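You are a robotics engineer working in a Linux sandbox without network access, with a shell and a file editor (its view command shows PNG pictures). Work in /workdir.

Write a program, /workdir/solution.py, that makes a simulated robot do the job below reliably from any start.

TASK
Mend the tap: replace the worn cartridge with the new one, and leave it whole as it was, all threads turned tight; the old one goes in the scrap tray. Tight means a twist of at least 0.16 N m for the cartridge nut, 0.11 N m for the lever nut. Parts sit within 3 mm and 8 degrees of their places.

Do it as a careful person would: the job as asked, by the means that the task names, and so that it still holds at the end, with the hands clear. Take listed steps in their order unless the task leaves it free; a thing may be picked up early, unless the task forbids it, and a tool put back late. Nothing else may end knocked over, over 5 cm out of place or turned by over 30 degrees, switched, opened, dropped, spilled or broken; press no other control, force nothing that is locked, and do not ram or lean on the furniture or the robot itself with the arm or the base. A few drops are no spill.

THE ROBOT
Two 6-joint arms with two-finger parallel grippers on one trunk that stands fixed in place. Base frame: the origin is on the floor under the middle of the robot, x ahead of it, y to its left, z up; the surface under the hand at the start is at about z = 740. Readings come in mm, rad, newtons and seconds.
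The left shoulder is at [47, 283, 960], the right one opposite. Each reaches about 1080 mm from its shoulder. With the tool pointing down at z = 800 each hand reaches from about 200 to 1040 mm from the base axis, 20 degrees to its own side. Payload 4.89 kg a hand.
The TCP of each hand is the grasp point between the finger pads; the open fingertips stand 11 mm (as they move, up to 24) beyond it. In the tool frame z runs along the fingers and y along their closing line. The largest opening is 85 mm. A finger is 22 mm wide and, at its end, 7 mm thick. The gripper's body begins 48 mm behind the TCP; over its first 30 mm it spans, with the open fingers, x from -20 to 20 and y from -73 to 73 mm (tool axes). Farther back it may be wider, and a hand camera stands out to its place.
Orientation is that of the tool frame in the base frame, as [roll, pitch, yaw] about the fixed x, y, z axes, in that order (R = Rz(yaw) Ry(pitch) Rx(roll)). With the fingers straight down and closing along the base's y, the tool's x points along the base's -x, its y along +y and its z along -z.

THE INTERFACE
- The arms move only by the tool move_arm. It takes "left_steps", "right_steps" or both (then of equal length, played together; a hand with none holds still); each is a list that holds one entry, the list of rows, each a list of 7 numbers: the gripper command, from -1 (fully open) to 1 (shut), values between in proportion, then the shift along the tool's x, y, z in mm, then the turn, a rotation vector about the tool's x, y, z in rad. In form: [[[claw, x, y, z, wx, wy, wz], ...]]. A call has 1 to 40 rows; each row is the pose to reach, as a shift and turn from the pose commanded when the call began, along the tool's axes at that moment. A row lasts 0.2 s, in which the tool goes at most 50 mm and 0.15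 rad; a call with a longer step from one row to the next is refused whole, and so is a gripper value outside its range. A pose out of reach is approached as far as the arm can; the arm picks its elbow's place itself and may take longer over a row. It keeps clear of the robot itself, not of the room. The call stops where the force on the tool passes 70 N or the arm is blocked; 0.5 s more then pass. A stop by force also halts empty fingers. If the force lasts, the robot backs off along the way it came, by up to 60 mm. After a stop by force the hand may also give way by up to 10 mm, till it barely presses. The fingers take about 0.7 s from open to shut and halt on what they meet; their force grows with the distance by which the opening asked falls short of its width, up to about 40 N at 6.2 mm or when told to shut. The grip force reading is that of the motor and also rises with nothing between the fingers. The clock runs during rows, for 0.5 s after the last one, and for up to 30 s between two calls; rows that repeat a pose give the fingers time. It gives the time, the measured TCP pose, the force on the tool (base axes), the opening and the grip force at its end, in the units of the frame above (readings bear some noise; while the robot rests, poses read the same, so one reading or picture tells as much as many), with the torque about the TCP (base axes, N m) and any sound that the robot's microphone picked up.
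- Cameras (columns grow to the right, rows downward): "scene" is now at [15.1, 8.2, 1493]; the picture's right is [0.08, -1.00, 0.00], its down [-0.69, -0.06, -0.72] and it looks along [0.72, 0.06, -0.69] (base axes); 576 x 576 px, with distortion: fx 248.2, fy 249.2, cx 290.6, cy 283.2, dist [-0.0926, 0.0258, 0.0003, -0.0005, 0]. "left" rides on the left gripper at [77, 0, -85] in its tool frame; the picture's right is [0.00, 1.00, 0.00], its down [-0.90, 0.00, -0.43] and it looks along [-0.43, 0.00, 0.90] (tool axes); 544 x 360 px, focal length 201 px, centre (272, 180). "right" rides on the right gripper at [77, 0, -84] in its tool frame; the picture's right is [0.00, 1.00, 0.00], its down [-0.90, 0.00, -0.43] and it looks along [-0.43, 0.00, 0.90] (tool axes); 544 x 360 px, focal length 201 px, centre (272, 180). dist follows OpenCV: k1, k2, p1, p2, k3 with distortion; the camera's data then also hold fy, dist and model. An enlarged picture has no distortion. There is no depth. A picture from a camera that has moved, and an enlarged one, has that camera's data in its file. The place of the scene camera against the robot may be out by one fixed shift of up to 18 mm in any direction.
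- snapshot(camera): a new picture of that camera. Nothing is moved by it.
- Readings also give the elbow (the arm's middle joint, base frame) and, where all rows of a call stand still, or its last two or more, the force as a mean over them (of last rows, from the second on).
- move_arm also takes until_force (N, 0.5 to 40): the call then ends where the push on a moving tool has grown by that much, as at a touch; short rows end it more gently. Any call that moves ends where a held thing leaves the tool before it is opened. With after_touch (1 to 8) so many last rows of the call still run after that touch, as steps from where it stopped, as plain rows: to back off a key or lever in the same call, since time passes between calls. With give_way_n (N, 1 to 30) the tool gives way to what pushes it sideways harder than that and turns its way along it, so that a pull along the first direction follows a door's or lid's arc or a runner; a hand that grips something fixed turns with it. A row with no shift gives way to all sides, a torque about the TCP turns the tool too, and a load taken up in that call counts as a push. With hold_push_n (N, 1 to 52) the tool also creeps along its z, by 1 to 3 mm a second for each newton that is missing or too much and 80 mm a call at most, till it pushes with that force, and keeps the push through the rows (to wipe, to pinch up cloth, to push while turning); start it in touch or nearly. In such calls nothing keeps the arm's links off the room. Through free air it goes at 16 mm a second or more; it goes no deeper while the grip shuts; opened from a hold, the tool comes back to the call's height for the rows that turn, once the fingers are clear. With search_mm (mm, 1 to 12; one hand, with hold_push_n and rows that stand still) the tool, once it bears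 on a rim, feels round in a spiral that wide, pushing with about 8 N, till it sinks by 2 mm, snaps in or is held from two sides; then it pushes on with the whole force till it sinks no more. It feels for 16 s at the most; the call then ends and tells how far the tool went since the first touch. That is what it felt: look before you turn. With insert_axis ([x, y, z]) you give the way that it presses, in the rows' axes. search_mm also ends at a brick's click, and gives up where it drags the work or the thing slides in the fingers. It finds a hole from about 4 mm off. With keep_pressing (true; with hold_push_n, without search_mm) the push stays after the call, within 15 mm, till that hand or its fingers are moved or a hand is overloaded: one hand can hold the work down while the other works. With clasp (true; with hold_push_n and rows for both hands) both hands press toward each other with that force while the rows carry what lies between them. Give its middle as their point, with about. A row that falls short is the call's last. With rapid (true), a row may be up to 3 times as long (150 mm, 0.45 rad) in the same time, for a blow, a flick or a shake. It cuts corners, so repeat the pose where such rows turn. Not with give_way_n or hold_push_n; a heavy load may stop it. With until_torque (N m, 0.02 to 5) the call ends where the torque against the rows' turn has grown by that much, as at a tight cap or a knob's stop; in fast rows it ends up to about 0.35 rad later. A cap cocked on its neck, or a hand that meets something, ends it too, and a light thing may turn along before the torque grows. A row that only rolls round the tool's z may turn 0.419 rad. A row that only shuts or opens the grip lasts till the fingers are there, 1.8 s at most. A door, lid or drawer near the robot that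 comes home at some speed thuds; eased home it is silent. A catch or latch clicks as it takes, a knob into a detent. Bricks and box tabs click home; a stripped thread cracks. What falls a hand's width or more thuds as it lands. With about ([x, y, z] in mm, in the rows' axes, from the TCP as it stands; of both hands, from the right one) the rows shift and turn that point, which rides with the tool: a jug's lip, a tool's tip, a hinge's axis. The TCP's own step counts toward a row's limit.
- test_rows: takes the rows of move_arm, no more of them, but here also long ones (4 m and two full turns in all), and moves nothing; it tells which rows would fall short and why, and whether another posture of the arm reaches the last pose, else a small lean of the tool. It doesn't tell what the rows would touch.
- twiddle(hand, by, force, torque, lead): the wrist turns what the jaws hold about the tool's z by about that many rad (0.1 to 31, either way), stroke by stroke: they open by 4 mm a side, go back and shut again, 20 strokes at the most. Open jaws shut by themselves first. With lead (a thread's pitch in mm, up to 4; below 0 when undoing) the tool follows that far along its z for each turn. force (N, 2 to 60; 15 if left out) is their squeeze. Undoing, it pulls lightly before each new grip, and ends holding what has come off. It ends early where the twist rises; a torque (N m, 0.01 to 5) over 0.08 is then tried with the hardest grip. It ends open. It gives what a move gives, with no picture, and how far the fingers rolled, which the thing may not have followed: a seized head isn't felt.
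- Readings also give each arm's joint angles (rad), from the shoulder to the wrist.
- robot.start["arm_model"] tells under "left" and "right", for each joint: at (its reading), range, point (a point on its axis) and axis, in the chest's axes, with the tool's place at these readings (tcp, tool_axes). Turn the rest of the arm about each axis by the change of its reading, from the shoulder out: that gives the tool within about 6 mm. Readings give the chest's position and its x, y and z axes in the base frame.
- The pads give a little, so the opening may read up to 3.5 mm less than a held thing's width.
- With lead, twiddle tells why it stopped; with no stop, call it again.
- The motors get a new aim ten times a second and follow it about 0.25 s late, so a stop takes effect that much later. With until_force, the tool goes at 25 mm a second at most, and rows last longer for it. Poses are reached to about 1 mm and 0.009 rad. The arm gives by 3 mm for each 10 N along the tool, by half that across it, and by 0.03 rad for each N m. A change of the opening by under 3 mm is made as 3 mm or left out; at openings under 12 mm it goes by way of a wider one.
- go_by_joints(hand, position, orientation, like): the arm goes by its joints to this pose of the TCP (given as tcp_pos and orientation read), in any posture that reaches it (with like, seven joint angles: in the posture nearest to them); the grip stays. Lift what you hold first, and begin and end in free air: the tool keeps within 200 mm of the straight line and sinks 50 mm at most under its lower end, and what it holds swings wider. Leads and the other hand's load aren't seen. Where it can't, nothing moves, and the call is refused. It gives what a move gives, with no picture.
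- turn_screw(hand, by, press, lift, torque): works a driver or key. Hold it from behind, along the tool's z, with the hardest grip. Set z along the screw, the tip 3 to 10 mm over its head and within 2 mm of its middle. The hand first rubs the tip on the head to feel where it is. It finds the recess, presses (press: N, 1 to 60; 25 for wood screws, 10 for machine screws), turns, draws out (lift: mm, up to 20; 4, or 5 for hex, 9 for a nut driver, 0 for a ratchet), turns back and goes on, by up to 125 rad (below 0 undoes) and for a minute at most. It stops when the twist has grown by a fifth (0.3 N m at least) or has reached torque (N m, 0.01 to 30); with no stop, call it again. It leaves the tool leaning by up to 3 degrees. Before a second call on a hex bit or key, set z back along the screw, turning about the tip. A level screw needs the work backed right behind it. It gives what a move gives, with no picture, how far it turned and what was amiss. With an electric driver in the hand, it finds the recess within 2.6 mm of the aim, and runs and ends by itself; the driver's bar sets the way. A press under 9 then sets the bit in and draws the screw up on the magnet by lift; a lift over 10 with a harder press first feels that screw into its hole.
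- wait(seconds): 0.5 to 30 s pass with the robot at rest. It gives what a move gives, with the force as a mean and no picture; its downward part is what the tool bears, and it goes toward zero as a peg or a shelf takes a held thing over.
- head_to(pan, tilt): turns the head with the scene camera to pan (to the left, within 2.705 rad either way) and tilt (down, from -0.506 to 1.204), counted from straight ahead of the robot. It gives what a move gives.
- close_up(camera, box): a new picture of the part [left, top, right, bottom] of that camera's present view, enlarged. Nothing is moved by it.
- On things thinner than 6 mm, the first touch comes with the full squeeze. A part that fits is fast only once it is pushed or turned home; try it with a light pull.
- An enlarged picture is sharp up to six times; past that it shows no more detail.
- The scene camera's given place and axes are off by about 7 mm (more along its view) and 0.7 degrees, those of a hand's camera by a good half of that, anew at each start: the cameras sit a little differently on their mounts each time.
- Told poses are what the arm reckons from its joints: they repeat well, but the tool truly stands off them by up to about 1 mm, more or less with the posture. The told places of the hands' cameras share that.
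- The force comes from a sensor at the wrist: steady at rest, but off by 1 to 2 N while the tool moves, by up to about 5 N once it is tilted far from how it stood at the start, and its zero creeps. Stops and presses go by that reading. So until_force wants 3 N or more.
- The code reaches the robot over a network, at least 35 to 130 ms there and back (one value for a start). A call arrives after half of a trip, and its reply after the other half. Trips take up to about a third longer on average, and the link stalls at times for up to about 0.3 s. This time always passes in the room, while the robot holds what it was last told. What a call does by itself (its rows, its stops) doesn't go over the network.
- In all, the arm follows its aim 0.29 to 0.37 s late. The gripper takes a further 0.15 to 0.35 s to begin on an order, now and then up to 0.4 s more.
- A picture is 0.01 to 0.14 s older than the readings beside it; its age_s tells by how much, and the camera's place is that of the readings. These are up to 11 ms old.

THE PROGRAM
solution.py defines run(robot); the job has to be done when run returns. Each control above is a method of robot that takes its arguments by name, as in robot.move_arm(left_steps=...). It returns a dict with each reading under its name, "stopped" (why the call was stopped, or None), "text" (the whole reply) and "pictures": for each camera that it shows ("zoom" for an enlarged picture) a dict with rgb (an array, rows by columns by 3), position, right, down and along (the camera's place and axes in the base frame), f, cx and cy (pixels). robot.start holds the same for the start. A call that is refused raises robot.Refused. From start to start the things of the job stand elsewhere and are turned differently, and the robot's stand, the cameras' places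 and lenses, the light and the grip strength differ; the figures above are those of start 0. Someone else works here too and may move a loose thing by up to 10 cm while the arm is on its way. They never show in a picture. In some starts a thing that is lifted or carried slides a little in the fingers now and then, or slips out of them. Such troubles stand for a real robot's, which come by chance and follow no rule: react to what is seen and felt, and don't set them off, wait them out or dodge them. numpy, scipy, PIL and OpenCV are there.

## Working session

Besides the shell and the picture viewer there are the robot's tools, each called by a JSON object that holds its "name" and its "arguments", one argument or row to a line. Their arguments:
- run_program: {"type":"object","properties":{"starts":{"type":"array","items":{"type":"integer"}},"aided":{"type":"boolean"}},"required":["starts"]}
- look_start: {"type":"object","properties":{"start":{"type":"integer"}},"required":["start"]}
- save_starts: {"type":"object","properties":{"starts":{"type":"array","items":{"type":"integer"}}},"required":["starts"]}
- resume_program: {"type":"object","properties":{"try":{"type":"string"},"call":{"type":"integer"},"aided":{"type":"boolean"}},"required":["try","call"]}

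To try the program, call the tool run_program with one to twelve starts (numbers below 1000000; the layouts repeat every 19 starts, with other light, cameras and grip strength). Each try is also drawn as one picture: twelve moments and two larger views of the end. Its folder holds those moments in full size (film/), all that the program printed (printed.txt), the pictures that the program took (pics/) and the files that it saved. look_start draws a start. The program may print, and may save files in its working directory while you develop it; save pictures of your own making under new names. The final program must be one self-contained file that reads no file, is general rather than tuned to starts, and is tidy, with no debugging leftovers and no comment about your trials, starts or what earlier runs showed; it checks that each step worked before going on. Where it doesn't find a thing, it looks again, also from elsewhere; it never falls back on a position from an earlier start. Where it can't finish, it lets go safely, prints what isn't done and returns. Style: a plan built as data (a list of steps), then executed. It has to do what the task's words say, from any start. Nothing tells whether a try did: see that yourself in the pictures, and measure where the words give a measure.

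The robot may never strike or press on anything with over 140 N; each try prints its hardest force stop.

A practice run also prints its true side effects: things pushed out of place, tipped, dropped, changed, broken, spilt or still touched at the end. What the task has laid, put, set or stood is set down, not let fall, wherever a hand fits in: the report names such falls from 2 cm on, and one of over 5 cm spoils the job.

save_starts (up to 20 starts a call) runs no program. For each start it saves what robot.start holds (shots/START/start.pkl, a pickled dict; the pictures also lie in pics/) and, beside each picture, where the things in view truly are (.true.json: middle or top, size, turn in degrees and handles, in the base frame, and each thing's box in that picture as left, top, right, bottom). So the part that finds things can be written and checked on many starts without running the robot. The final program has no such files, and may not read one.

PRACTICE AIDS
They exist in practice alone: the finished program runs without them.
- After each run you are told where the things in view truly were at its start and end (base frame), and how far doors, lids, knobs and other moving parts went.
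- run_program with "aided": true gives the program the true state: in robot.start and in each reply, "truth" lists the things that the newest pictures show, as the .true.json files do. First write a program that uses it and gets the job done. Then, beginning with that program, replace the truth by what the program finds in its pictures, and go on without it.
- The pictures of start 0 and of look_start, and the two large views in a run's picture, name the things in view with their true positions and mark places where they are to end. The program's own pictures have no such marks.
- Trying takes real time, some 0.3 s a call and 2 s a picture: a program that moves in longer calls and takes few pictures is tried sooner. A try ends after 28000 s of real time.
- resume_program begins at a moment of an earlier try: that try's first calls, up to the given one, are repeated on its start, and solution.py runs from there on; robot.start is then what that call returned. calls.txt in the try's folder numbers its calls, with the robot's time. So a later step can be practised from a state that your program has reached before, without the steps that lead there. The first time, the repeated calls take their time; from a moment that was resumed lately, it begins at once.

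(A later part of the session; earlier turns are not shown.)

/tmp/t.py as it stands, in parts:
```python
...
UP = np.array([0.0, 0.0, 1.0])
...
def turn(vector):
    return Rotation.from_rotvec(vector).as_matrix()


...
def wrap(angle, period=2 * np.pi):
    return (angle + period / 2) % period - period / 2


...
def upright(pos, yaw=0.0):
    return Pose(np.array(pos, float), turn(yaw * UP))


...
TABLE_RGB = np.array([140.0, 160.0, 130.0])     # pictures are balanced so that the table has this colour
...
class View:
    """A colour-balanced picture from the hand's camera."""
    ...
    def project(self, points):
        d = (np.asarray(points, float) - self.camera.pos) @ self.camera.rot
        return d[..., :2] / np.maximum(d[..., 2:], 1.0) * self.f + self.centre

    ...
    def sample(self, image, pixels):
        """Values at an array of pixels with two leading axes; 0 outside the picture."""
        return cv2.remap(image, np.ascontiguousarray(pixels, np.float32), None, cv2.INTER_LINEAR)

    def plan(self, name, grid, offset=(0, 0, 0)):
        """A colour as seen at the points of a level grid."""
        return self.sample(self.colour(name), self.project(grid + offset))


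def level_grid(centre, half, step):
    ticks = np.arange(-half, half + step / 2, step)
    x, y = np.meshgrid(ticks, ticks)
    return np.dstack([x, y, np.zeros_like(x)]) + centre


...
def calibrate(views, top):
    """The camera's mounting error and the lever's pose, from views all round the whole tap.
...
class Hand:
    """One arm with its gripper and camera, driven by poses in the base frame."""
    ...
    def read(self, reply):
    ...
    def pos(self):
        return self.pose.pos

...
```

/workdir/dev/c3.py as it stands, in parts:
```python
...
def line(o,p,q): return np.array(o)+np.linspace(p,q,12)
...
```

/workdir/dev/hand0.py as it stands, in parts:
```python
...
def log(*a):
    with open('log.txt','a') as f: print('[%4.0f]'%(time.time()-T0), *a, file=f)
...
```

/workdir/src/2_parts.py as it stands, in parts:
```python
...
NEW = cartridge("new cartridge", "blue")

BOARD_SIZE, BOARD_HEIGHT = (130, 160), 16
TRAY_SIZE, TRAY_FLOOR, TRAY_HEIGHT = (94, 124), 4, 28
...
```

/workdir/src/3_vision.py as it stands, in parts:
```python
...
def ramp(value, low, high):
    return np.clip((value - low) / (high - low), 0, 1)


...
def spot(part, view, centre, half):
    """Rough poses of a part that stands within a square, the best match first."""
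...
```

```bash
cd /workdir; cat src/3_vision.py
```

```text
# ---------------------------------------------------------------- vision

TABLE_RGB = np.array([140.0, 160.0, 130.0])     # pictures are balanced so that the table has this colour


def ramp(value, low, high):
    return np.clip((value - low) / (high - low), 0, 1)


class View:
    """A colour-balanced picture from the hand's camera."""

    def __init__(self, picture, gain, mount, error):
        axes = np.array([picture["right"], picture["down"], picture["along"]], float).T
        self.told = Pose(np.array(picture["position"], float), Rotation.from_matrix(axes).as_matrix())
        self.tool = self.told @ mount.inverse()
        self.f = picture["f"]
        self.centre = np.array([picture["cx"], picture["cy"]]) - 0.5
        self.rgb = cv2.GaussianBlur((picture["rgb"] * gain).astype(np.float32), (0, 0), 0.7)
        self.maps = None
        self.correct(error)

    def correct(self, error):
        """Apply the camera's mounting error: a shift and a turn in its own axes."""
        self.camera = self.told @ Pose(error[:3], turn(error[3:]))

    def project(self, points):
        d = (np.asarray(points, float) - self.camera.pos) @ self.camera.rot
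        return d[..., :2] / np.maximum(d[..., 2:], 1.0) * self.f + self.centre

    def ground(self, pixel, z):
        ray = self.camera.rot @ np.r_[(pixel - self.centre) / self.f, 1]
        return self.camera.pos + ray * (z - self.camera.pos[2]) / ray[2]

    def scale(self, point):
        """Pixels per mm at a point."""
        return self.f / ((point - self.camera.pos) @ self.camera.rot[:, 2])

    def colour(self, name):
        """How well each pixel fits a named colour, from 0 to 1."""
        if self.maps is None:
            r, g, b = self.rgb.transpose(2, 0, 1)
            total = r + g + b + 10
            level, green, warm, rosy = total / TABLE_RGB.sum(), (g - (r + b) / 2) / total, (r - b) / total, (r - g) / total
            table = ramp(green, 0.025, 0.042) * ramp(abs(warm - 0.023), 0.075, 0.05) * ramp(level, 0.25, 0.35)
            red, blue = ramp(rosy, 0.15, 0.25), ramp(-warm, 0.12, 0.24)
            brass = ramp(warm, 0.23, 0.3) * (1 - red)
            wood = ramp(warm, 0.1, 0.14) * ramp(warm, 0.3, 0.25) * ramp(rosy, 0.13, 0.1) * ramp(rosy, 0, 0.02)
            self.maps = dict(
                table=table, other=1 - table, red=red, blue=blue, brass=brass, wood=wood, plain=1 - brass,
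                ground=np.maximum(table, np.maximum(wood, red)), light=ramp(level, 0.4, 0.6),
                dark=ramp(level, 0.65, 0.5) * (1 - np.maximum(red, blue)) * (1 - brass))
        return self.maps[name]

    def sample(self, image, pixels):
        """Values at an array of pixels with two leading axes; 0 outside the picture."""
        return cv2.remap(image, np.ascontiguousarray(pixels, np.float32), None, cv2.INTER_LINEAR)

    def plan(self, name, grid, offset=(0, 0, 0)):
        """A colour as seen at the points of a level grid."""
        return self.sample(self.colour(name), self.project(grid + offset))


def level_grid(centre, half, step):
    ticks = np.arange(-half, half + step / 2, step)
    x, y = np.meshgrid(ticks, ticks)
    return np.dstack([x, y, np.zeros_like(x)]) + centre


def disc(radius):
    return cv2.getStructuringElement(cv2.MORPH_ELLIPSE, (2 * int(radius) + 1,) * 2)


def find_oblongs(view, colour, grid, size):
    """Poses of the oblongs of a colour and size on a level grid, the best match first."""
    step = grid[0, 1, 0] - grid[0, 0, 0]
    mask = (view.plan(colour, grid) > 0.5).astype(np.uint8)
    mask = cv2.morphologyEx(mask, cv2.MORPH_OPEN, disc(6 / step))
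    found = []
    for contour in cv2.findContours(mask, cv2.RETR_EXTERNAL, cv2.CHAIN_APPROX_NONE)[0]:
        (u, v), sides, degrees = cv2.minAreaRect(contour)
        mismatch = np.abs(np.log(np.sort(np.maximum(sides, 1)) * step / size)).max()
        if mismatch < 0.25:
            yaw = np.radians(degrees + (90 if sides[0] > sides[1] else 0))
            found.append((mismatch, upright(grid[0, 0] + [u * step, v * step, 0], yaw)))
    return [pose for _, pose in sorted(found, key=lambda item: item[0])]


def round_spots(mask, area):
    """Middles of the compact blobs of about an area."""
    _, _, stats, middles = cv2.connectedComponentsWithStats(mask.astype(np.uint8))
    return [middle for (_, _, w, h, n), middle in zip(stats[1:], middles[1:])
            if 0.3 * area < n < 2.2 * area and n > 0.55 * w * h]


def find_dots(view, foot):
    """The pixels of the lever's two dots and the lever's pose, if its foot is at a height."""
    z = foot + DOTS[0, 2]
    area = np.pi * (3 * view.f / (view.camera.pos[2] - z)) ** 2
    r, g, b = view.rgb.transpose(2, 0, 1)
    best, least = None, 2.0
    for red in round_spots(r - np.maximum(g, b) > 58, area):
        for blue in round_spots(b - np.maximum(g, r) > 32, area):
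            left, right = view.ground(red, z), view.ground(blue, z)
            miss = abs(np.linalg.norm(left - right) - np.linalg.norm(DOTS[0] - DOTS[1]))
            if miss < least:
                yaw = np.arctan2(right[0] - left[0], left[1] - right[1])
                pos = (left + right) / 2 - turn(yaw * UP) @ DOTS.mean(0)
                best, least = (red, blue, upright(pos, yaw)), miss
    return best


def find_hole(view, near):
    """The pixel of the dark hole in the lever nut's top, which lies close to a point."""
    scale = view.scale(near)
    half = int(6 * scale)
    u, v = view.project(near).astype(int) - half
    grey = view.rgb[max(v, 0):v + 2 * half, max(u, 0):u + 2 * half].mean(2)
    if grey.shape != (2 * half, 2 * half):
        return None
    spots = round_spots(grey < (np.median(grey) + np.percentile(grey, 3)) / 2, np.pi * (2.4 * scale) ** 2)
    return min(spots, key=lambda spot: np.linalg.norm(spot - half)) + [u, v] if spots else None


def calibrate(views, top):
    """The camera's mounting error and the lever's pose, from views all round the whole tap.

    top is the height of the lever nut's top, as felt with the fingers."""
    foot = top - LEVER_NUT.height - LEVER.height
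    marks = np.r_[DOTS, [[0, 0, top - foot]]]
    sightings, guesses = [], []
    for view in views:
        dots = find_dots(view, foot)
        hole = find_hole(view, dots[2](marks[2])) if dots else None
        if hole is not None:
            sightings.append((view, np.array([dots[0], dots[1], hole])))
            guesses.append(dots[2])
    if len(sightings) < len(views) - 2:
        raise Trouble("the marks on the lever were not seen from enough sides")

    def misses(x):
        lever = upright([x[6], x[7], foot], x[8])
        rows = [x[3:6] * 5]
        for view, pixels in sightings:
            view.correct(x[:6])
            rows.append((view.project(lever(marks)) - pixels).ravel() / view.scale(lever.pos))
        return np.concatenate(rows)

    start = np.r_[np.zeros(6), guesses[0].pos[:2], guesses[0].yaw]
    fit = least_squares(misses, start, loss="soft_l1", f_scale=0.2, x_scale=[1, 1, 1, .01, .01, .01, 1, 1, .03])
    if np.median(np.abs(fit.fun)) > 0.25:
        raise Trouble("the views of the tap do not agree")
    return fit.x[:6], upright([fit.x[6], fit.x[7], foot], fit.x[8])


def spot(part, view, centre, half):
    """Rough poses of a part that stands within a square, the best match first."""
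    if part is LEVER:
        dots = find_dots(view, centre[2])
        return [dots[2]] if dots else []
    step = max(1.0, half / 110)
    grid = level_grid(centre, half, step)
    score = 1.0
    for colour, points in part.patches:
        score = score * np.mean([view.plan(colour, grid, point) for point in points], axis=0)
    found = []
    while score.max() > 0.2 and len(found) < 3:
        v, u = np.unravel_index(score.argmax(), score.shape)
        found.append(upright(grid[v, u]))
        score[np.linalg.norm(grid - grid[v, u], axis=2) < 30] = 0
    return found


def outline(part, eye):
    """Points on the edges that a part shows to an eye (in its own frame), and their directions."""
    toward, distance = np.arctan2(eye[1], eye[0]), np.hypot(eye[0], eye[1])
    points, tangents = [], []

    def add(line):
        points.append(line)
        tangents.append(np.gradient(line, axis=0))

    for radius, z, least, most in part.rims:
        circle = ring(radius, z, int(24 + 3 * radius))
        facing = circle @ heading(toward) / radius
        seen = circle[(facing >= least - 1e-6) & (facing <= most + 1e-6)]
        points.append(seen)
        tangents.append(np.cross(UP, seen))
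    for radius, low, high in part.walls:
        if distance > 1.5 * radius:
            for side in (-1, 1):
                rim = radius * heading(toward + side * np.arccos(radius / distance))
                add(segment(rim + low * UP, rim + high * UP, 12))
    for line in part.edges:
        add(line)
    if part.period == np.pi / 2:
        corners = np.c_[STEM, np.zeros(4)]
        front = [(a + b) @ (eye - a) > 0 for a, b in zip(corners, np.roll(corners, -1, 0))]
        for k in range(4):
            a, b = corners[k], corners[(k + 1) % 4]
            add(segment(0.85 * a + 0.15 * b, 0.15 * a + 0.85 * b, 12) + (44 if front[k] else 63) * UP)
            if front[k] != front[k - 1]:
                add(segment(0.96 * a + 46 * UP, 0.96 * a + 61 * UP, 10))
    points, tangents = np.concatenate(points), np.concatenate(tangents)
    return points, tangents / np.linalg.norm(tangents, axis=1, keepdims=True)


def edge_profiles(part, view, pose, reach):
    """Edge strength across a part's outline, up to a number of mm to either side."""
    points, tangents = outline(part, pose.inverse()(view.camera.pos))
    pixels = view.project(pose(points))
    along = view.project(pose(points + 0.1 * tangents)) - pixels
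    normals = along[:, ::-1] * [1, -1] / np.linalg.norm(along, axis=1, keepdims=True)
    scale = view.scale(pose.pos)
    gap = max(2, int(round(0.5 * scale)))
    count = int(np.ceil(2 * reach * scale))
    ticks = 0.5 * np.arange(-count - gap, count + gap + 1)
    probes = pixels[:, None] + ticks[:, None] * normals[:, None]
    values = np.sqrt(view.sample(view.rgb, probes) + 10)
    strength = np.linalg.norm(values[:, 2 * gap:] - values[:, :-2 * gap], axis=2)
    inside = ((probes > 0) & (probes < np.array(view.rgb.shape[1::-1]) - 1)).all(axis=(1, 2))
    return points, pixels, normals, ticks[gap:-gap] / scale, strength * inside[:, None]


def edge_score(part, views, pose):
    """How much of a part's outline lies on edges, from 0 to 1."""
    return np.mean([np.tanh(edge_profiles(part, view, pose, 0.15)[4].mean(1) / 1.5).mean() for view in views])


def fit_outline(part, views, pose_at, slack, reaches=(2.5, 1.6, 1.0, 0.6, 0.4)):
    """Move a part's outline on to the edges in some views.

    pose_at turns a vector of offsets into a pose; slack tells how large each is likely to be.
    Returns the offsets and the share of the outline that found an edge."""
    x = np.zeros(len(slack))
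    for reach in reaches:
        matches = []
        for view in views:
            points, pixels, normals, ticks, strength = edge_profiles(part, view, pose_at(x), reach)
            peaks = np.zeros_like(strength)
            peaks[:, 1:-1] = strength[:, 1:-1] * (strength[:, 1:-1] >= np.maximum(strength[:, :-2], strength[:, 2:]))
            best = (np.sqrt(peaks) * np.exp(-(ticks / reach) ** 2)).argmax(1)
            weight = ramp(peaks[np.arange(len(best)), best], 0.3, 1.0)
            matches.append((view, points, pixels, normals, ticks[best], weight))

        def misses(offsets):
            pose = pose_at(offsets)
            return np.concatenate([
                weight * (((view.project(pose(points)) - pixels) * normals).sum(1) / view.scale(pose.pos) - shift)
                for view, points, pixels, normals, shift, weight in matches] + [0.1 * offsets / slack])

        fit = least_squares(misses, x, loss="cauchy", f_scale=reach / 3, x_scale=slack)
        x = fit.x
    weights = np.concatenate([match[-1] for match in matches])
    return x, np.mean((weights > 0.5) & (np.abs(fit.fun[:len(weights)]) < 0.25))


def fit_standing(part, views, guess):
    """The exact pose of a part that stands near a guess, and how well its outline fits."""
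    def pose_at(x):
        return upright(guess.pos + x[:3], guess.yaw + (x[3] if part.period else 0))

    slack = np.array([3, 3, 1.5 if len(views) > 1 else 0.1, 0.05])
    x, share = fit_outline(part, views, pose_at, slack)
    guess = pose_at(x)
    if part.period == np.pi / 2:
        guess = max((upright(guess.pos, yaw) for yaw in np.radians(np.arange(-45, 45, 1.5))),
                    key=lambda pose: edge_score(part, views, pose))
        x, share = fit_outline(part, views, pose_at, slack, (0.8, 0.5, 0.4))
        guess = pose_at(x)
    return guess, share


def fit_held(part, view, held):
    """Where a part sits between the pads now (in the tool's frame), and how well its outline fits."""
    pivot = held((part.tips + 8) * UP)

    def slid(x):
        tilt = turn([0, x[2], 0])
        return Pose(pivot - tilt @ pivot + [x[0], x[3], x[1]], tilt) @ held

    x, share = fit_outline(part, [view], lambda x: view.tool @ slid(x), np.array([1, 1, 0.03, 0.3]))
    return slid(x), share
```

```bash
cd /workdir; cat src/4_hand.py; cat dev/t_hand.py; cat dev/layouts.json | head -c 3000
```

```text
# ---------------------------------------------------------------- the hand

FULL_OPENING = 85.0
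WRIST_SWING = 2.75      # how far the last joint is turned either way


def fingertip(width):
    """How far the fingertips stand beyond the TCP at an opening."""
    return np.interp(width, [0, 8, 16, 24, 40, 48, 60, 85], [23.8, 24.2, 24.1, 23.9, 22.5, 21.2, 18.8, 10.7])


class Hand:
    """One arm with its gripper and camera, driven by poses in the base frame."""

    def __init__(self, robot, side):
        self.robot, self.side = robot, side
        self.read(robot.start)
        self.aim = self.pose                    # what the arm was last told; rows count from it
        self.yaw, self.pitch = wrap(self.pose.yaw), 0.0
        self.claw = -1.0
        model = robot.start["arm_model"][side]
        joints, axes = np.array(model["point"]), np.array(model["axis"])
        self.base = joints[0] + robot.start["chest position"]
        self.wrist_sense = np.sign(axes[6, 2])
        self.offset = (joints[5] - joints[0]) @ axes[1]
        self.arm_length = sum(np.linalg.norm(np.cross(joints[b] - joints[a], axes[1])) for a, b in ((1, 3), (3, 4)))
        self.wrist_length = abs((joints[6] - joints[5]) @ axes[5])
        self.tool_length = abs(joints[5, 2] - model["tcp"][2])
        self.gain, self.error = np.ones(3), np.zeros(6)
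        origin = Pose(np.zeros(3), np.eye(3))
        self.lens = View(robot.start["pictures"][side], self.gain, origin, self.error)
        self.mount = self.pose.inverse() @ self.lens.told

    def read(self, reply):
        def value(name):
            return reply[f"{self.side}_{name}"]

        self.pose = Pose(np.array(value("tcp_pos"), float), Rotation.from_euler("xyz", value("orientation")).as_matrix())
        self.force = np.array(value("force"), float)
        self.twist = value("torque")[2]
        self.width = value("grip_width")
        self.wrist = value("joint angles")[6]
        self.text = reply["text"]

    @property
    def pos(self):
        return self.pose.pos

    def play(self, rows, **options):
        """Run rows (shift and turn from the aim); tells whether the call was stopped."""
        steps = [[[self.claw, *map(float, row)] for row in rows]]
        reply = self.robot.move_arm(**{f"{self.side}_steps": steps}, **options)
        self.read(reply)
        if reply["stopped"]:
            self.aim = self.pose
            self.yaw += wrap(self.pose.yaw - np.pi - self.yaw)
        else:
            self.aim = self.aim @ Pose(np.array(rows[-1][:3]), turn(rows[-1][3:]))
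        return bool(reply["stopped"])

    def go(self, pos=None, yaw=None, pitch=None, step=30.0, rest=0, **options):
        """Go straight to a pose; tells whether something stopped the hand."""
        start = np.r_[self.aim.pos, self.yaw, self.pitch]
        end = np.r_[start[:3] if pos is None else pos, self.yaw if yaw is None else yaw,
                    self.pitch if pitch is None else pitch]
        swing = np.abs(end - start)[3:].sum()
        count = int(np.ceil(max(np.linalg.norm((end - start)[:3]) / step, swing / 0.125, 1)))
        path = np.linspace(start, end, count + 1)[1:]
        for leg in np.array_split(path, np.ceil(max(count / 36, swing / 2.5))):
            moves = [self.aim.inverse() @ Pose(point[:3], attitude(*point[3:])) for point in leg]
            rows = [np.r_[move.pos, turn_vector(move.rot)] for move in moves]
            self.yaw, self.pitch = leg[-1][3:]
            if self.play(rows + rows[-1:] * rest, **options):
                return True
        if np.linalg.norm(self.force) < 4:      # in free air, the measured pose corrects the reckoning
            lag = self.aim.inverse() @ self.pose
            self.aim = self.aim @ Pose(0.5 * lag.pos, turn(0.5 * turn_vector(lag.rot)))
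        return False

    def move(self, pos=None, yaw=None, pitch=None, **options):
        """Go through free air."""
        if self.go(pos, yaw, pitch, **options):
            raise Trouble("the hand was stopped on its way")

    def align(self, pos, yaw=None, pitch=None):
        """Go through free air and take out the last tenths of a millimetre."""
        for _ in range(4):
            self.move(pos, yaw, pitch, rest=1)
            if np.linalg.norm((self.pos - pos)[:2]) < 0.3:
                return

    def shift(self, rise, step=2.0, rest=1, **options):
        """Go straight up or down from the aim, also in touch."""
        count = int(np.clip(np.ceil(abs(rise) / step), 1, 38))
        rows = [np.r_[UP @ self.aim.rot * rise * (k + 1) / count, 0, 0, 0] for k in range(count)]
        return self.play(rows + rows[-1:] * rest, **options)

    def feel(self, z, force=4.0, step=2.0):
        """Go down to a height, unless the hand touches something first; tells whether it did."""
        while self.aim.pos[2] - z > 0.05:
            if self.shift(-min(self.aim.pos[2] - z, 36 * step), step, until_force=force):
                return True
        return False

    def spin(self, angle, rise=0.0, step=0.38, **options):
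        """Roll the wrist (anticlockwise from above) while it rises."""
        count = int(np.ceil(abs(angle) / step))
        rows = [np.array([0, 0, -rise, 0, 0, -angle]) * (k + 1) / count for k in range(max(count, 1))]
        self.yaw += angle
        return self.play(rows + rows[-1:], **options)

    def room_to_spin(self, sense):
        return WRIST_SWING - sense * self.wrist_sense * self.wrist

    def open_to(self, width):
        self.claw = 1 - 2 * min(width, FULL_OPENING) / FULL_OPENING
        self.play([np.zeros(6)] * 2)

    def shut(self):
        self.open_to(0)

    def look(self, point=None, half=None):
        """A picture; given a point, an enlarged one that shows some mm round it."""
        if point is None:
            picture = self.robot.snapshot(camera=self.side)["pictures"][self.side]
        else:
            self.lens.told = self.pose @ self.mount
            self.lens.correct(self.error)
            size = np.array(self.lens.rgb.shape[1::-1])
            box = size / 2 * np.clip(2 * half * self.lens.scale(point) / size[1], 1 / 6, 0.9)
            middle = np.clip(self.lens.project(point), box, size - box)
            corners = [int(round(x)) for x in np.r_[middle - box, middle + box]]
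            picture = self.robot.close_up(camera=self.side, box=corners)["pictures"]["zoom"]
        return View(picture, self.gain, self.mount, self.error)

    def bearing(self, pos):
        """The direction in which the arm stretches to a place."""
        way = pos[:2] - self.base[:2]
        return np.arctan2(way[1], way[0]) - np.arcsin(self.offset / max(np.linalg.norm(way), 200))

    def wrist_joints(self, tool):
        """The middles of the wrist's joints, from the tool to the forearm."""
        outer = tool([0, 0, -self.tool_length])
        side = heading(self.bearing(outer) + np.pi / 2)
        link = np.cross(tool.rot[:, 2], side)
        inner = outer - self.wrist_length * link / np.linalg.norm(link)
        return np.array([outer, inner, inner - self.offset * side])

    def spare_reach(self, tool):
        return self.arm_length - np.linalg.norm(self.wrist_joints(tool)[2] - self.base)

    def spheres(self, tool, width):
        """Middles and radii of balls that enclose the hand and wrist."""
        y, z = width / 2, fingertip(width)
        balls = [(x, s * (y + 4), z - 5, 6) for x in (-6, 6) for s in (-1, 1)]
        balls += [(0, s * b, c, r) for s in (-1, 1) for b, c, r in ((y + 8, z - 26, 14), (y + 14, -30, 20), (52, -62, 23))]
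        balls += [(0, 0, -95, 44), (0, 0, -160, 44), (48, 0, -100, 25), (80, 0, -96, 27)]
        balls = np.array(balls, float)
        return np.r_[tool(balls[:, :3]), self.wrist_joints(tool)], np.r_[balls[:, 3], 55, 55, 55]


import pickle,glob,json
class Rb: pass
for i in (0,5):
    rb=Rb(); rb.start=pickle.load(open(f'shots/{i}/start.pkl','rb'))
    for side in ('left','right'):
        h=Hand(rb,side); print(side,h.base,h.wrist_sense,h.offset,h.arm_length,h.wrist_length,h.tool_length,h.yaw,h.mount.pos)
        print(h.wrist_joints(h.pose).round(0).tolist(), (np.array(rb.start['arm_model'][side]['point'])[4:6]+[0,0,960]).tolist())
h=Hand(rb,'left')
for p in ([912,0,860],[923,191,860],[850,150,1040]):
    print([round(h.spare_reach(Pose(np.array(p,float),attitude(h.bearing(np.array(p)),a)))) for a in (0,.15,.3,.5)])
L=json.load(open('dev/layouts.json'))
np.set_printoptions(precision=1,suppress=True)
for i in range(19):
    d=glob.glob(f'runs/01[34]_start{i}')[0]; l=L[str(i)]
    s=pickle.load(open(d+'/survey.pkl','rb')); k=TABLE_RGB/np.median(s['rgb'][40:200,120:420].reshape(-1,3),0)
    v=View(s,k,h.mount,np.zeros(6)); c=np.array([750,100,740.])
    b=find_oblongs(v,'wood',level_grid(c+16*UP,550,3),BOARD_SIZE); t=find_oblongs(v,'red',level_grid(c+16*UP,550,3),TRAY_SIZE)
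    n=spot(NEW,v,c,400)
    zt=float([x for x in open(d+'/log.txt') if 'touch' in x][0].split('[')[2].split(']')[0].split()[2])-23.8
    vs=[View(pickle.load(open(f'{d}/{q}.pkl','rb')),k,h.mount,np.zeros(6)) for q in ['tapfar','tap0','tap1','tap2','tap3','tap4','tap5']]
    e,lv=calibrate(vs,zt)
    print(i,[p.pos[:2]-l['tap'] for p in b],[(p.pos[:2]-l['tray'],round(np.degrees(wrap(p.yaw-np.radians(l['trayyaw']-90),np.pi)))) for p in t],[p.pos[:2]-l['new'] for p in n],lv.pos[:2]-l['tap'],round(np.degrees(lv.yaw),2))
{"0": {"tap": [750.0, 150.0], "new": [614.0, 80.0], "newyaw": 179.0, "tray": [760.0, -130.0], "trayyaw": -90.0}, "1": {"tap": [800.0, 250.0], "new": [923.0, 191.0], "newyaw": 88.0, "tray": [810.0, -30.0], "trayyaw": -90.0}, "2": {"tap": [650.0, 50.0], "new": [516.0, 96.0], "newyaw": 103.0, "tray": [569.0, -122.0], "trayyaw": 136.0}, "3": {"tap": [700.0, 50.0], "new": [808.0, 1.0], "newyaw": -121.0, "tray": [710.0, -230.0], "trayyaw": -90.0}, "4": {"tap": [850.0, 200.0], "new": [668.0, 55.0], "newyaw": 171.0, "tray": [834.0, -3.0], "trayyaw": -170.0}, "5": {"tap": [700.0, 50.0], "new": [523.0, -99.0], "newyaw": -71.0, "tray": [710.0, -230.0], "trayyaw": -90.0}, "6": {"tap": [700.0, 50.0], "new": [577.0, -135.0], "newyaw": -43.0, "tray": [744.0, -117.0], "trayyaw": -170.0}, "7": {"tap": [750.0, 150.0], "new": [817.0, -22.0], "newyaw": 78.0, "tray": [651.0, -95.0], "trayyaw": -73.0}, "8": {"tap": [650.0, 200.0], "new": [507.0, 7.0], "newyaw": 53.0, "tray": [660.0, -80.0], "trayyaw": -90.0}, "9": {"tap": [750.0, 50.0], "new": [578.0, -97.0], "newyaw": -39.0, "tray": [760.0, -230.0], "trayyaw": -90.0}, "10": {"tap": [850.0, 150.0], "new": [687.0, 73.0], "newyaw": 106.0, "tray": [860.0, -130.0], "trayyaw": -90.0}, "11": {"tap": [800.0, 150.0], "new": [912.0, 0.0],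 "newyaw": -59.0, "tray": [810.0, -130.0], "trayyaw": -90.0}, "12": {"tap": [650.0, 150.0], "new": [756.0, 91.0], "newyaw": 7.0, "tray": [660.0, -130.0], "trayyaw": -90.0}, "13": {"tap": [850.0, 200.0], "new": [957.0, 122.0], "newyaw": -23.0, "tray": [700.0, 109.0], "trayyaw": 35.0}, "14": {"tap": [650.0, 100.0], "new": [763.0, 18.0], "newyaw": -93.0, "tray": [547.0, -100.0], "trayyaw": 111.0}, "15": {"tap": [700.0, 100.0], "new": [563.0, 15.0], "newyaw": -97.0, "tray": [664.0, -148.0], "trayyaw": -108.0}, "16": {"tap": [750.0, 200.0], "new": [601.0, 42.0], "newyaw": -52.0, "tray": [760.0, -80.0], "trayyaw": -90.0}, "17": {"tap": [750.0, 100.0], "new": [535.0, 75.0], "newyaw": -135.0, "tray": [760.0, -180.0], "trayyaw": -90.0}, "18": {"tap": [700.0, 100.0], "new": [626.0, -90.0], "newyaw": 85.0, "tray": [710.0, -180.0], "trayyaw": -90.0}}
```

```bash
cd /workdir; cat dev/pm.py dev/mont.py dev/e1.py; ls runs runs/013_start0 pics; python3 dev/pm.py pics/m1.png 3 544 runs/013_start0/survey.pkl runs/013_start1/survey.pkl runs/014_start13/survey.pkl runs/013_start6/survey.pkl runs/013_start0/mid.pkl runs/013_start0/tapw.pkl
```

```text
import sys,pickle,cv2,numpy as np
out,cols,size=sys.argv[1],int(sys.argv[2]),int(sys.argv[3])
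ims=[]
for f in sys.argv[4:]:
    im=pickle.load(open(f,'rb'))['rgb'][:,:,::-1]
    im=cv2.resize(im,(size,int(size*im.shape[0]/im.shape[1])),interpolation=cv2.INTER_AREA if size<im.shape[1] else cv2.INTER_CUBIC)
    cv2.putText(im,'/'.join(f.split('/')[-2:])[:-4],(4,12),0,0.4,(0,255,255),1); ims.append(im)
while len(ims)%cols: ims.append(ims[0]*0)
cv2.imwrite(out,np.vstack([np.hstack(ims[i:i+cols]) for i in range(0,len(ims),cols)]))
import sys,glob
from PIL import Image, ImageDraw
out=sys.argv[1]; cols=int(sys.argv[2]); size=int(sys.argv[3]); fs=sys.argv[4:]
rot=False
if fs[0]=='rot': rot=True; fs=fs[1:]
ims=[]
for f in fs:
    im=Image.open(f).convert('RGB')
    if rot: im=im.rotate(180)
    s=size/im.width
    im=im.resize((size,int(im.height*s)),Image.LANCZOS)
    ImageDraw.Draw(im).text((4,4),'/'.join(f.split('/')[-3:]).replace('/pics',''),fill=(255,255,0))
    ims.append(im)
h=max(i.height for i in ims)
W=Image.new('RGB',(cols*size,h*((len(ims)+cols-1)//cols)))
for k,im in enumerate(ims): W.paste(im,((k%cols)*size,(k//cols)*h))
W.save(out)
def brief(L,tag,r=None,name=None):
    l=L.last
    log(tag, l['left_tcp_pos'], l['left_orientation'][2], 'F',l['left_force'],'Tz', l['left_torque'][2], L.w, [x[:60] for x in l['text'].split('\n') if 'heard' in x or 'stopped' in x], [(t['centre'],t['yaw'],t['tilt']) for t in (r or {}).get('truth',[]) if t['name']==name])
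def run(robot):
    L = Arm(robot,'left'); T=np.array([750,150.])
    claw(L,62); L.go([*T,980]); spin(L,q6(L)-0.2)
    L.go([600,330,980],down(0),w=62); settle(L,[600,330,768],down(0)); claw(L,0); brief(L,'grip dome')
    L.go([600,330,980]); L.go([*T,980],down(0)); settle(L,[*T,950],down(0))
    L.go([*T,880],step=3,until_force=4); brief(L,'dome down',robot.snapshot(camera='left'),'dome cover')
    for k in range(7):
        L.rows([[1,0,0,1.5,0,0,0]]*2); brief(L,' push')
    brief(L,'dome',robot.snapshot(camera='left'),'dome cover')
    L.go([*T,884]); claw(L,62); L.go([*T,980])
    L.go([720,420,980],down(0),w=62); settle(L,[720.7,420.4,765],down(0)); claw(L,0); brief(L,'grip lever')
    L.go([720,420,980]); L.go([*T,980],down(0)); settle(L,[*T,948],down(0))
    look(robot,L,[*T,925],60)
    L.go([*T,908],step=2,until_force=4); brief(L,'lever down',robot.snapshot(camera='left'),'mixer lever')
    for k in range(2):
        L.rows([[1,0,0,1.5,0,0,0]]*2); brief(L,' push')
    L.go([*T,912]); claw(L,62); L.go([*T,980]); brief(L,'lever',robot.snapshot(camera='left'),'mixer lever')
    L.go([700,331,980],down(0),w=40); settle(L,[699.8,330.7,766],down(0)); claw(L,0); brief(L,'grip knob')
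    L.go([700,331,980]); L.go([*T,980],down(0)); settle(L,[*T,950],down(0)); spin(L,q6(L)-2.8); settle(L,[*T,950],L.R)
    look(robot,L,[*T,925],60)
    L.go([*T,930],step=2,until_force=4); brief(L,'knob down',robot.snapshot(camera='left'),'lever nut')
    for k in range(8):
        if k: spin(L,q6(L)-2.8); claw(L,0); brief(L,'grip')
        else: L.rows([[1,0,0,1,0,0,0]]*2); brief(L,'press')
        for j in range(2):
            spin(L,2.7,0.8*2.7/6.283,hold=1,rate=0.2,until_torque=0.08); brief(L,'  turn')
            if L.last['stopped']: break
        brief(L,'   ',robot.snapshot(camera='left'),'lever nut')
        if L.last['stopped']: break
        claw(L,36)
    for j in range(16):
        spin(L,0.03 if j<10 else 0.06,hold=1); brief(L,j,robot.snapshot(camera='left') if j%4==3 else {},'lever nut')
pics:
all_scene.png
m.png
m2.png

runs:
002_start1
003_start12
004_start12
005_start0
006_start0
007_start0
008_start0
009_start0
010_start0
011_start0
012_start0
013_start0
013_start1
013_start10
013_start11
013_start2
013_start3
013_start4
013_start5
013_start6
013_start7
013_start8
013_start9
014_start12
014_start13
014_start14
014_start15
014_start16
014_start17
014_start18

runs/013_start0:
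calls.txt
film
film.png
log.txt
mid.pkl
pics
printed.txt
solution.py
survey.pkl
survey2.pkl
tap0.pkl
tap1.pkl
tap2.pkl
tap3.pkl
tap4.pkl
tap5.pkl
tapfar.pkl
tapw.pkl
```

View /workdir/pics/m1.png

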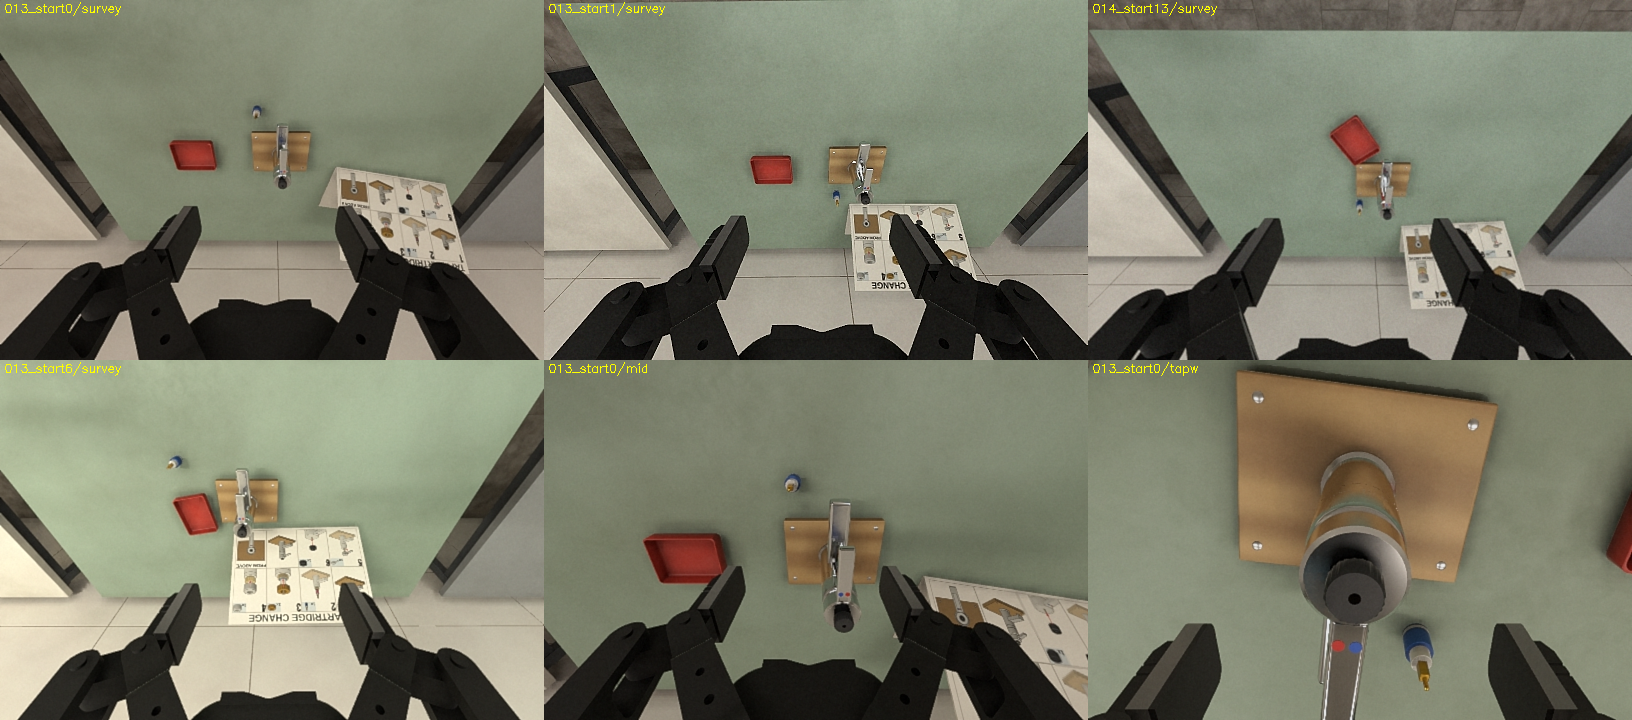

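View /workdir/start0/pics/000_scene.png

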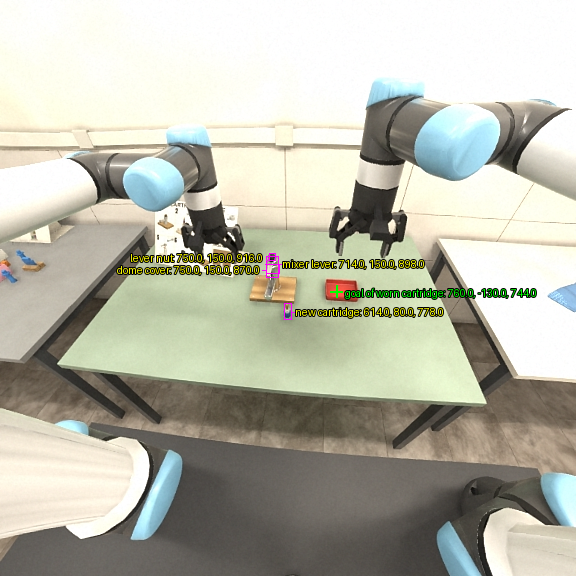

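```bash
cd /workdir; cat > dev/t_lib.py <<'EOF'
import pickle,glob,json
np.set_printoptions(precision=1,suppress=True,linewidth=160)
class Rb: pass
L=json.load(open('dev/layouts.json'))
def load(i):
    rb=Rb(); rb.start=pickle.load(open(f'shots/{i}/start.pkl','rb')); h=Hand(rb,'left')
    d=glob.glob(f'runs/01[34]_start{i}')[0]
    s=pickle.load(open(d+'/survey.pkl','rb')); k=TABLE_RGB/np.median(s['rgb'][40:200,120:420].reshape(-1,3),0)
    zt=float([x for x in open(d+'/log.txt') if 'touch' in x][0].split('[')[2].split(']')[0].split()[2])-23.8
    V=lambda q,e=np.zeros(6): View(pickle.load(open(f'{d}/{q}.pkl','rb')),k,h.mount,e)
    e,lv=calibrate([V(q) for q in ['tapfar','tap0','tap1','tap2','tap3','tap4','tap5']],zt)
    return h,V,e,lv,L[str(i)]
def ortho(v,c,half,step):
    g=level_grid(np.array(c,float),half,step)
    return np.clip(v.sample(v.rgb,v.project(g)),0,255).astype(np.uint8)[:,:,::-1].copy()
EOF
cat > /tmp/x.py <<'EOF'
h,V,e,lv,l=load(0)
ims=[]
for q,z in (('mid',756),('tapw',756),('survey',756)):
    v=V(q,e); im=ortho(v,[750,150,z],150,0.6)
    for t in range(-150,151,25):
        p=int((t+150)/0.6); cv2.line(im,(p,0),(p,8),(0,0,0)); cv2.line(im,(0,p),(8,p),(0,0,0)); cv2.putText(im,str(t),(p-8,20),0,0.3,(0,0,0)); cv2.putText(im,str(t),(10,p+3),0,0.3,(0,0,0))
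    ims.append(im)
row2=[]
for q in ('mid','tapw','survey'):
    v=V(q,e); g=level_grid(np.array([750,150,756.]),150,0.6); row2.append(cv2.cvtColor((v.plan('wood',g)*255).astype(np.uint8),cv2.COLOR_GRAY2BGR))
cv2.imwrite('pics/m1.png',np.vstack([np.hstack(ims),np.hstack(row2)]))
EOF
cat src/[1-4]*.py dev/t_lib.py /tmp/x.py > /tmp/t.py; python3 /tmp/t.py; cat shots/0/pics/*scene*.true.json | head -c 1800
```

```text
{"time_s": 0.0, "things": [{"name": "new cartridge", "centre": [614.0, 80.0, 778.0], "size": [25.0, 25.0, 76.0], "yaw": 179.0, "tilt": 0, "foot_top_z": [740.0, 816.0], "box": [284, 303, 291, 319]}, {"name": "mixer lever", "centre": [714.0, 150.0, 898.0], "size": [47.0, 118.0, 22.0], "yaw": -90.0, "tilt": 0, "foot_top_z": [887.0, 909.0], "box": [266, 256, 278, 277]}, {"name": "dome cover", "centre": [750.0, 150.0, 870.0], "size": [49.0, 49.0, 28.0], "yaw": -90.0, "tilt": 0, "foot_top_z": [856.0, 884.0], "box": [266, 264, 279, 273]}, {"name": "lever nut", "centre": [750.0, 150.0, 916.0], "size": [24.0, 24.0, 15.0], "yaw": -90.0, "tilt": 0, "foot_top_z": [909.0, 924.0], "box": [269, 253, 275, 260]}, {"name": "scrap", "top": [760.0, -130.0, 744.0], "size": [124.0, 94.0], "yaw": -90.0}]}
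```

View /workdir/pics/m1.png

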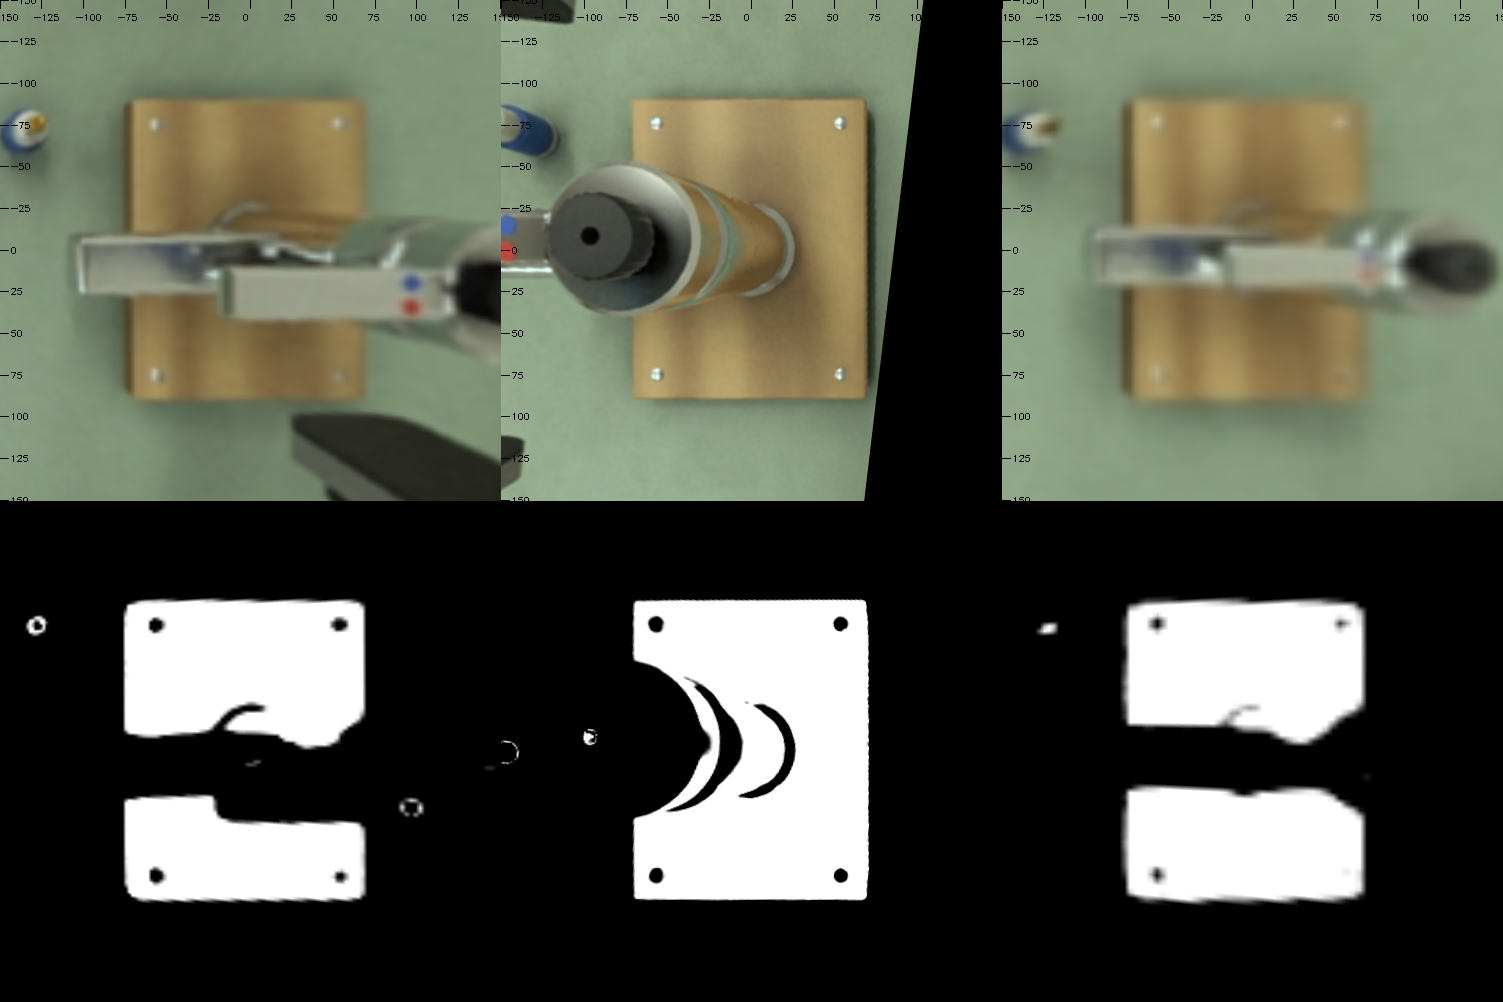

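```bash
cd /workdir; python3 - <<'EOF'
import re
p='src/3_vision.py'; s=open(p).read()
a=s.index('def find_oblongs'); b=s.index('def round_spots')
s=s[:a]+'''def peaks(score, grid, least, apart):
    """Indices of the three highest separate peaks of a score on a grid."""
    score, found = score.copy(), []
    while score.max() > least and len(found) < 3:
        found.append(np.unravel_index(score.argmax(), score.shape))
        score[np.linalg.norm(grid - grid[found[-1]], axis=2) < apart] = 0
    return found


def find_oblongs(view, colour, grid, size):
    """Poses of the oblongs of a colour and size on a level grid, the best match first."""
    seen = view.plan(colour, grid)
    patch = level_grid(np.zeros(3), size[1], grid[0, 1, 0] - grid[0, 0, 0])
    yaws, scores = np.radians(np.arange(-90, 90, 6)), []
    for yaw in yaws:
        beyond = (np.abs(patch @ turn(yaw * UP))[..., :2] - np.array(size) / 2).max(2)
        inside, around = beyond < 0, (beyond >= 0) & (beyond < 20)
        scores.append(cv2.filter2D(seen, -1, inside / inside.sum() - around / around.sum()))
    scores = np.array(scores)
    return [upright(grid[v, u], yaws[scores[:, v, u].argmax()]) for v, u in peaks(scores.max(0), grid, 0.4, size[1])]


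'''+s[b:]
a=s.index('    found = []\n    while score.max() > 0.2'); b=s.index('def outline')
s=s[:a]+'''    return [upright(grid[peak]) for peak in peaks(score ** (1 / len(part.patches)), grid, 0.5, 30)]


'''+s[b:]
s=s.replace('''            peaks = np.zeros_like(strength)
            peaks[:, 1:-1] =''','''            crests = np.zeros_like(strength)
            crests[:, 1:-1] =''').replace('np.sqrt(peaks)','np.sqrt(crests)').replace('ramp(peaks[','ramp(crests[')
s=s.replace('''    ticks = np.arange(-half, half + step / 2, step)
''','''    ticks = step * np.arange(-(half // step), half // step + 1)
''')
open(p,'w').write(s)
p='src/2_parts.py'; s=open(p).read()
s=s.replace('(130, 160), 16','(140, 180), 16')
open(p,'w').write(s)
EOF
cat > /tmp/x.py <<'EOF'
import time
for i in range(19):
    h,V,e,lv,l=load(i); v=V('survey'); c=np.array([750,100,740.]); t0=time.time()
    b=find_oblongs(v,'wood',level_grid(c+16*UP,550,4),BOARD_SIZE); t=find_oblongs(v,'red',level_grid(c+16*UP,550,4),TRAY_SIZE)
    t1=time.time()-t0
    n=spot(NEW,V('survey',e),np.r_[l['new'],740],150); n2=spot(NEW,V('mid',e),np.r_[l['new'],740],150)
    print(i,[p.pos[:2]-l['tap'] for p in b],[(p.pos[:2]-l['tray'],round(np.degrees(wrap(p.yaw-np.radians(l['trayyaw']-90),np.pi)))) for p in t],[p.pos[:2]-l['new'] for p in n],[p.pos[:2]-l['new'] for p in n2],round(t1,2))
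h,V,e,lv,l=load(0)
a,b=V('mid',e).camera.pos,V('survey',e).camera.pos
for z in range(800,880,10): print(z, [round(c[0]+(750+x-c[0])*(z-c[2])/(756-c[2])-750,1) for c,x in ((a,-103),(b,-95))])
EOF
cat src/[1-4]*.py dev/t_lib.py /tmp/x.py > /tmp/t.py; python3 /tmp/t.py | sed 's/array//g'; ls runs/009_start0/pics runs/005_start0/pics | head -40
```

```text
0 [([-12.,  -2.])] [(([-6., -2.]), 6)] [] [([-1.4,  0. ])] 0.2
1 [([-6.,  2.]), ([274., 110.])] [(([0., 2.]), 6)] [] [([-2.7,  2.7])] 0.2
2 [([ 0., -2.])] [(([ 1., -2.]), 2)] [] [([0., 0.])] 0.2
3 [([-2., -6.])] [(([ 0., -6.]), -6)] [] [([-2.7,  0. ])] 0.2
4 [([-12.,   8.])] [(([-4.,  7.]), 2)] [] [([0., 0.])] 0.19
5 [([-2., -6.])] [(([  4., -14.]), 6)] [] [([0. , 1.4])] 0.19
6 [([ 6., -2.])] [(([10., -3.]), 2)] [] [([0. , 1.4])] 0.19
7 [([-4.,  2.])] [(([3., 3.]), 1)] [] [([-4.1,  1.4])] 0.19
8 [([4., 4.])] [(([6., 0.]), 6)] [([1.4, 2.7])] [([1.4, 1.4])] 0.19
9 [([-4.,  2.])] [(([ 2., -2.]), 6)] [([-5.5,  5.5])] [([-1.4,  1.4])] 0.19
10 [([ 0., -2.]), ([260.,  66.])] [(([10., -6.]), 6)] [] [([0. , 1.4])] 0.19
11 [([2., 2.]), ([206., 326.])] [(([12., -6.]), 6)] [] [([-2.7, -1.4])] 0.19
12 [([0., 2.])] [(([2., 2.]), -6)] [] [([-4.1,  1.4])] 0.2
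13 [([4., 0.]), ([408., 200.])] [(([ 6., -1.]), 1)] [] [([-1.4,  1.4])] 0.19
14 [([-4.,  4.])] [(([-5.,  0.]), -3)] [] [([-2.7,  1.4])] 0.21
15 [([6., 4.])] [(([10.,  4.]), 0)] [] [([0. , 1.4])] 0.21
16 [([-4.,  0.])] [(([-2.,  0.]), -6)] [] [([0. , 1.4])] 0.2
17 [([-8.,  4.])] [(([-6.,  4.]), 6)] [] [] 0.2
18 [([ -2., -12.])] [(([  0., -12.]), 6)] [] [([-1.4,  1.4])] 0.19
800 [np.float64(-115.0), np.float64(-112.6)]
810 [np.float64(-117.7), np.float64(-116.6)]
820 [np.float64(-120.4), np.float64(-120.6)]
830 [np.float64(-123.2), np.float64(-124.6)]
840 [np.float64(-125.9), np.float64(-128.6)]
850 [np.float64(-128.6), np.float64(-132.6)]
860 [np.float64(-131.3), np.float64(-136.6)]
870 [np.float64(-134.1), np.float64(-140.6)]
runs/005_start0/pics:
000_left.json
000_left.png
000_right.json
000_right.png
000_scene.json
000_scene.png
048_left.json
048_left.png
049_zoom.json
049_zoom.png
052_zoom.json
052_zoom.png

runs/009_start0/pics:
175_zoom.json
175_zoom.png
183_left.json
183_left.png
184_zoom.json
184_zoom.png
188_left.json
188_left.png
189_zoom.json
189_zoom.png
191_left.json
191_left.png
192_zoom.json
192_zoom.png
197_left.json
197_left.png
198_zoom.json
198_zoom.png
207_left.json
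207_left.png
208_zoom.json
208_zoom.png
210_left.json
210_left.png
211_zoom.json
```

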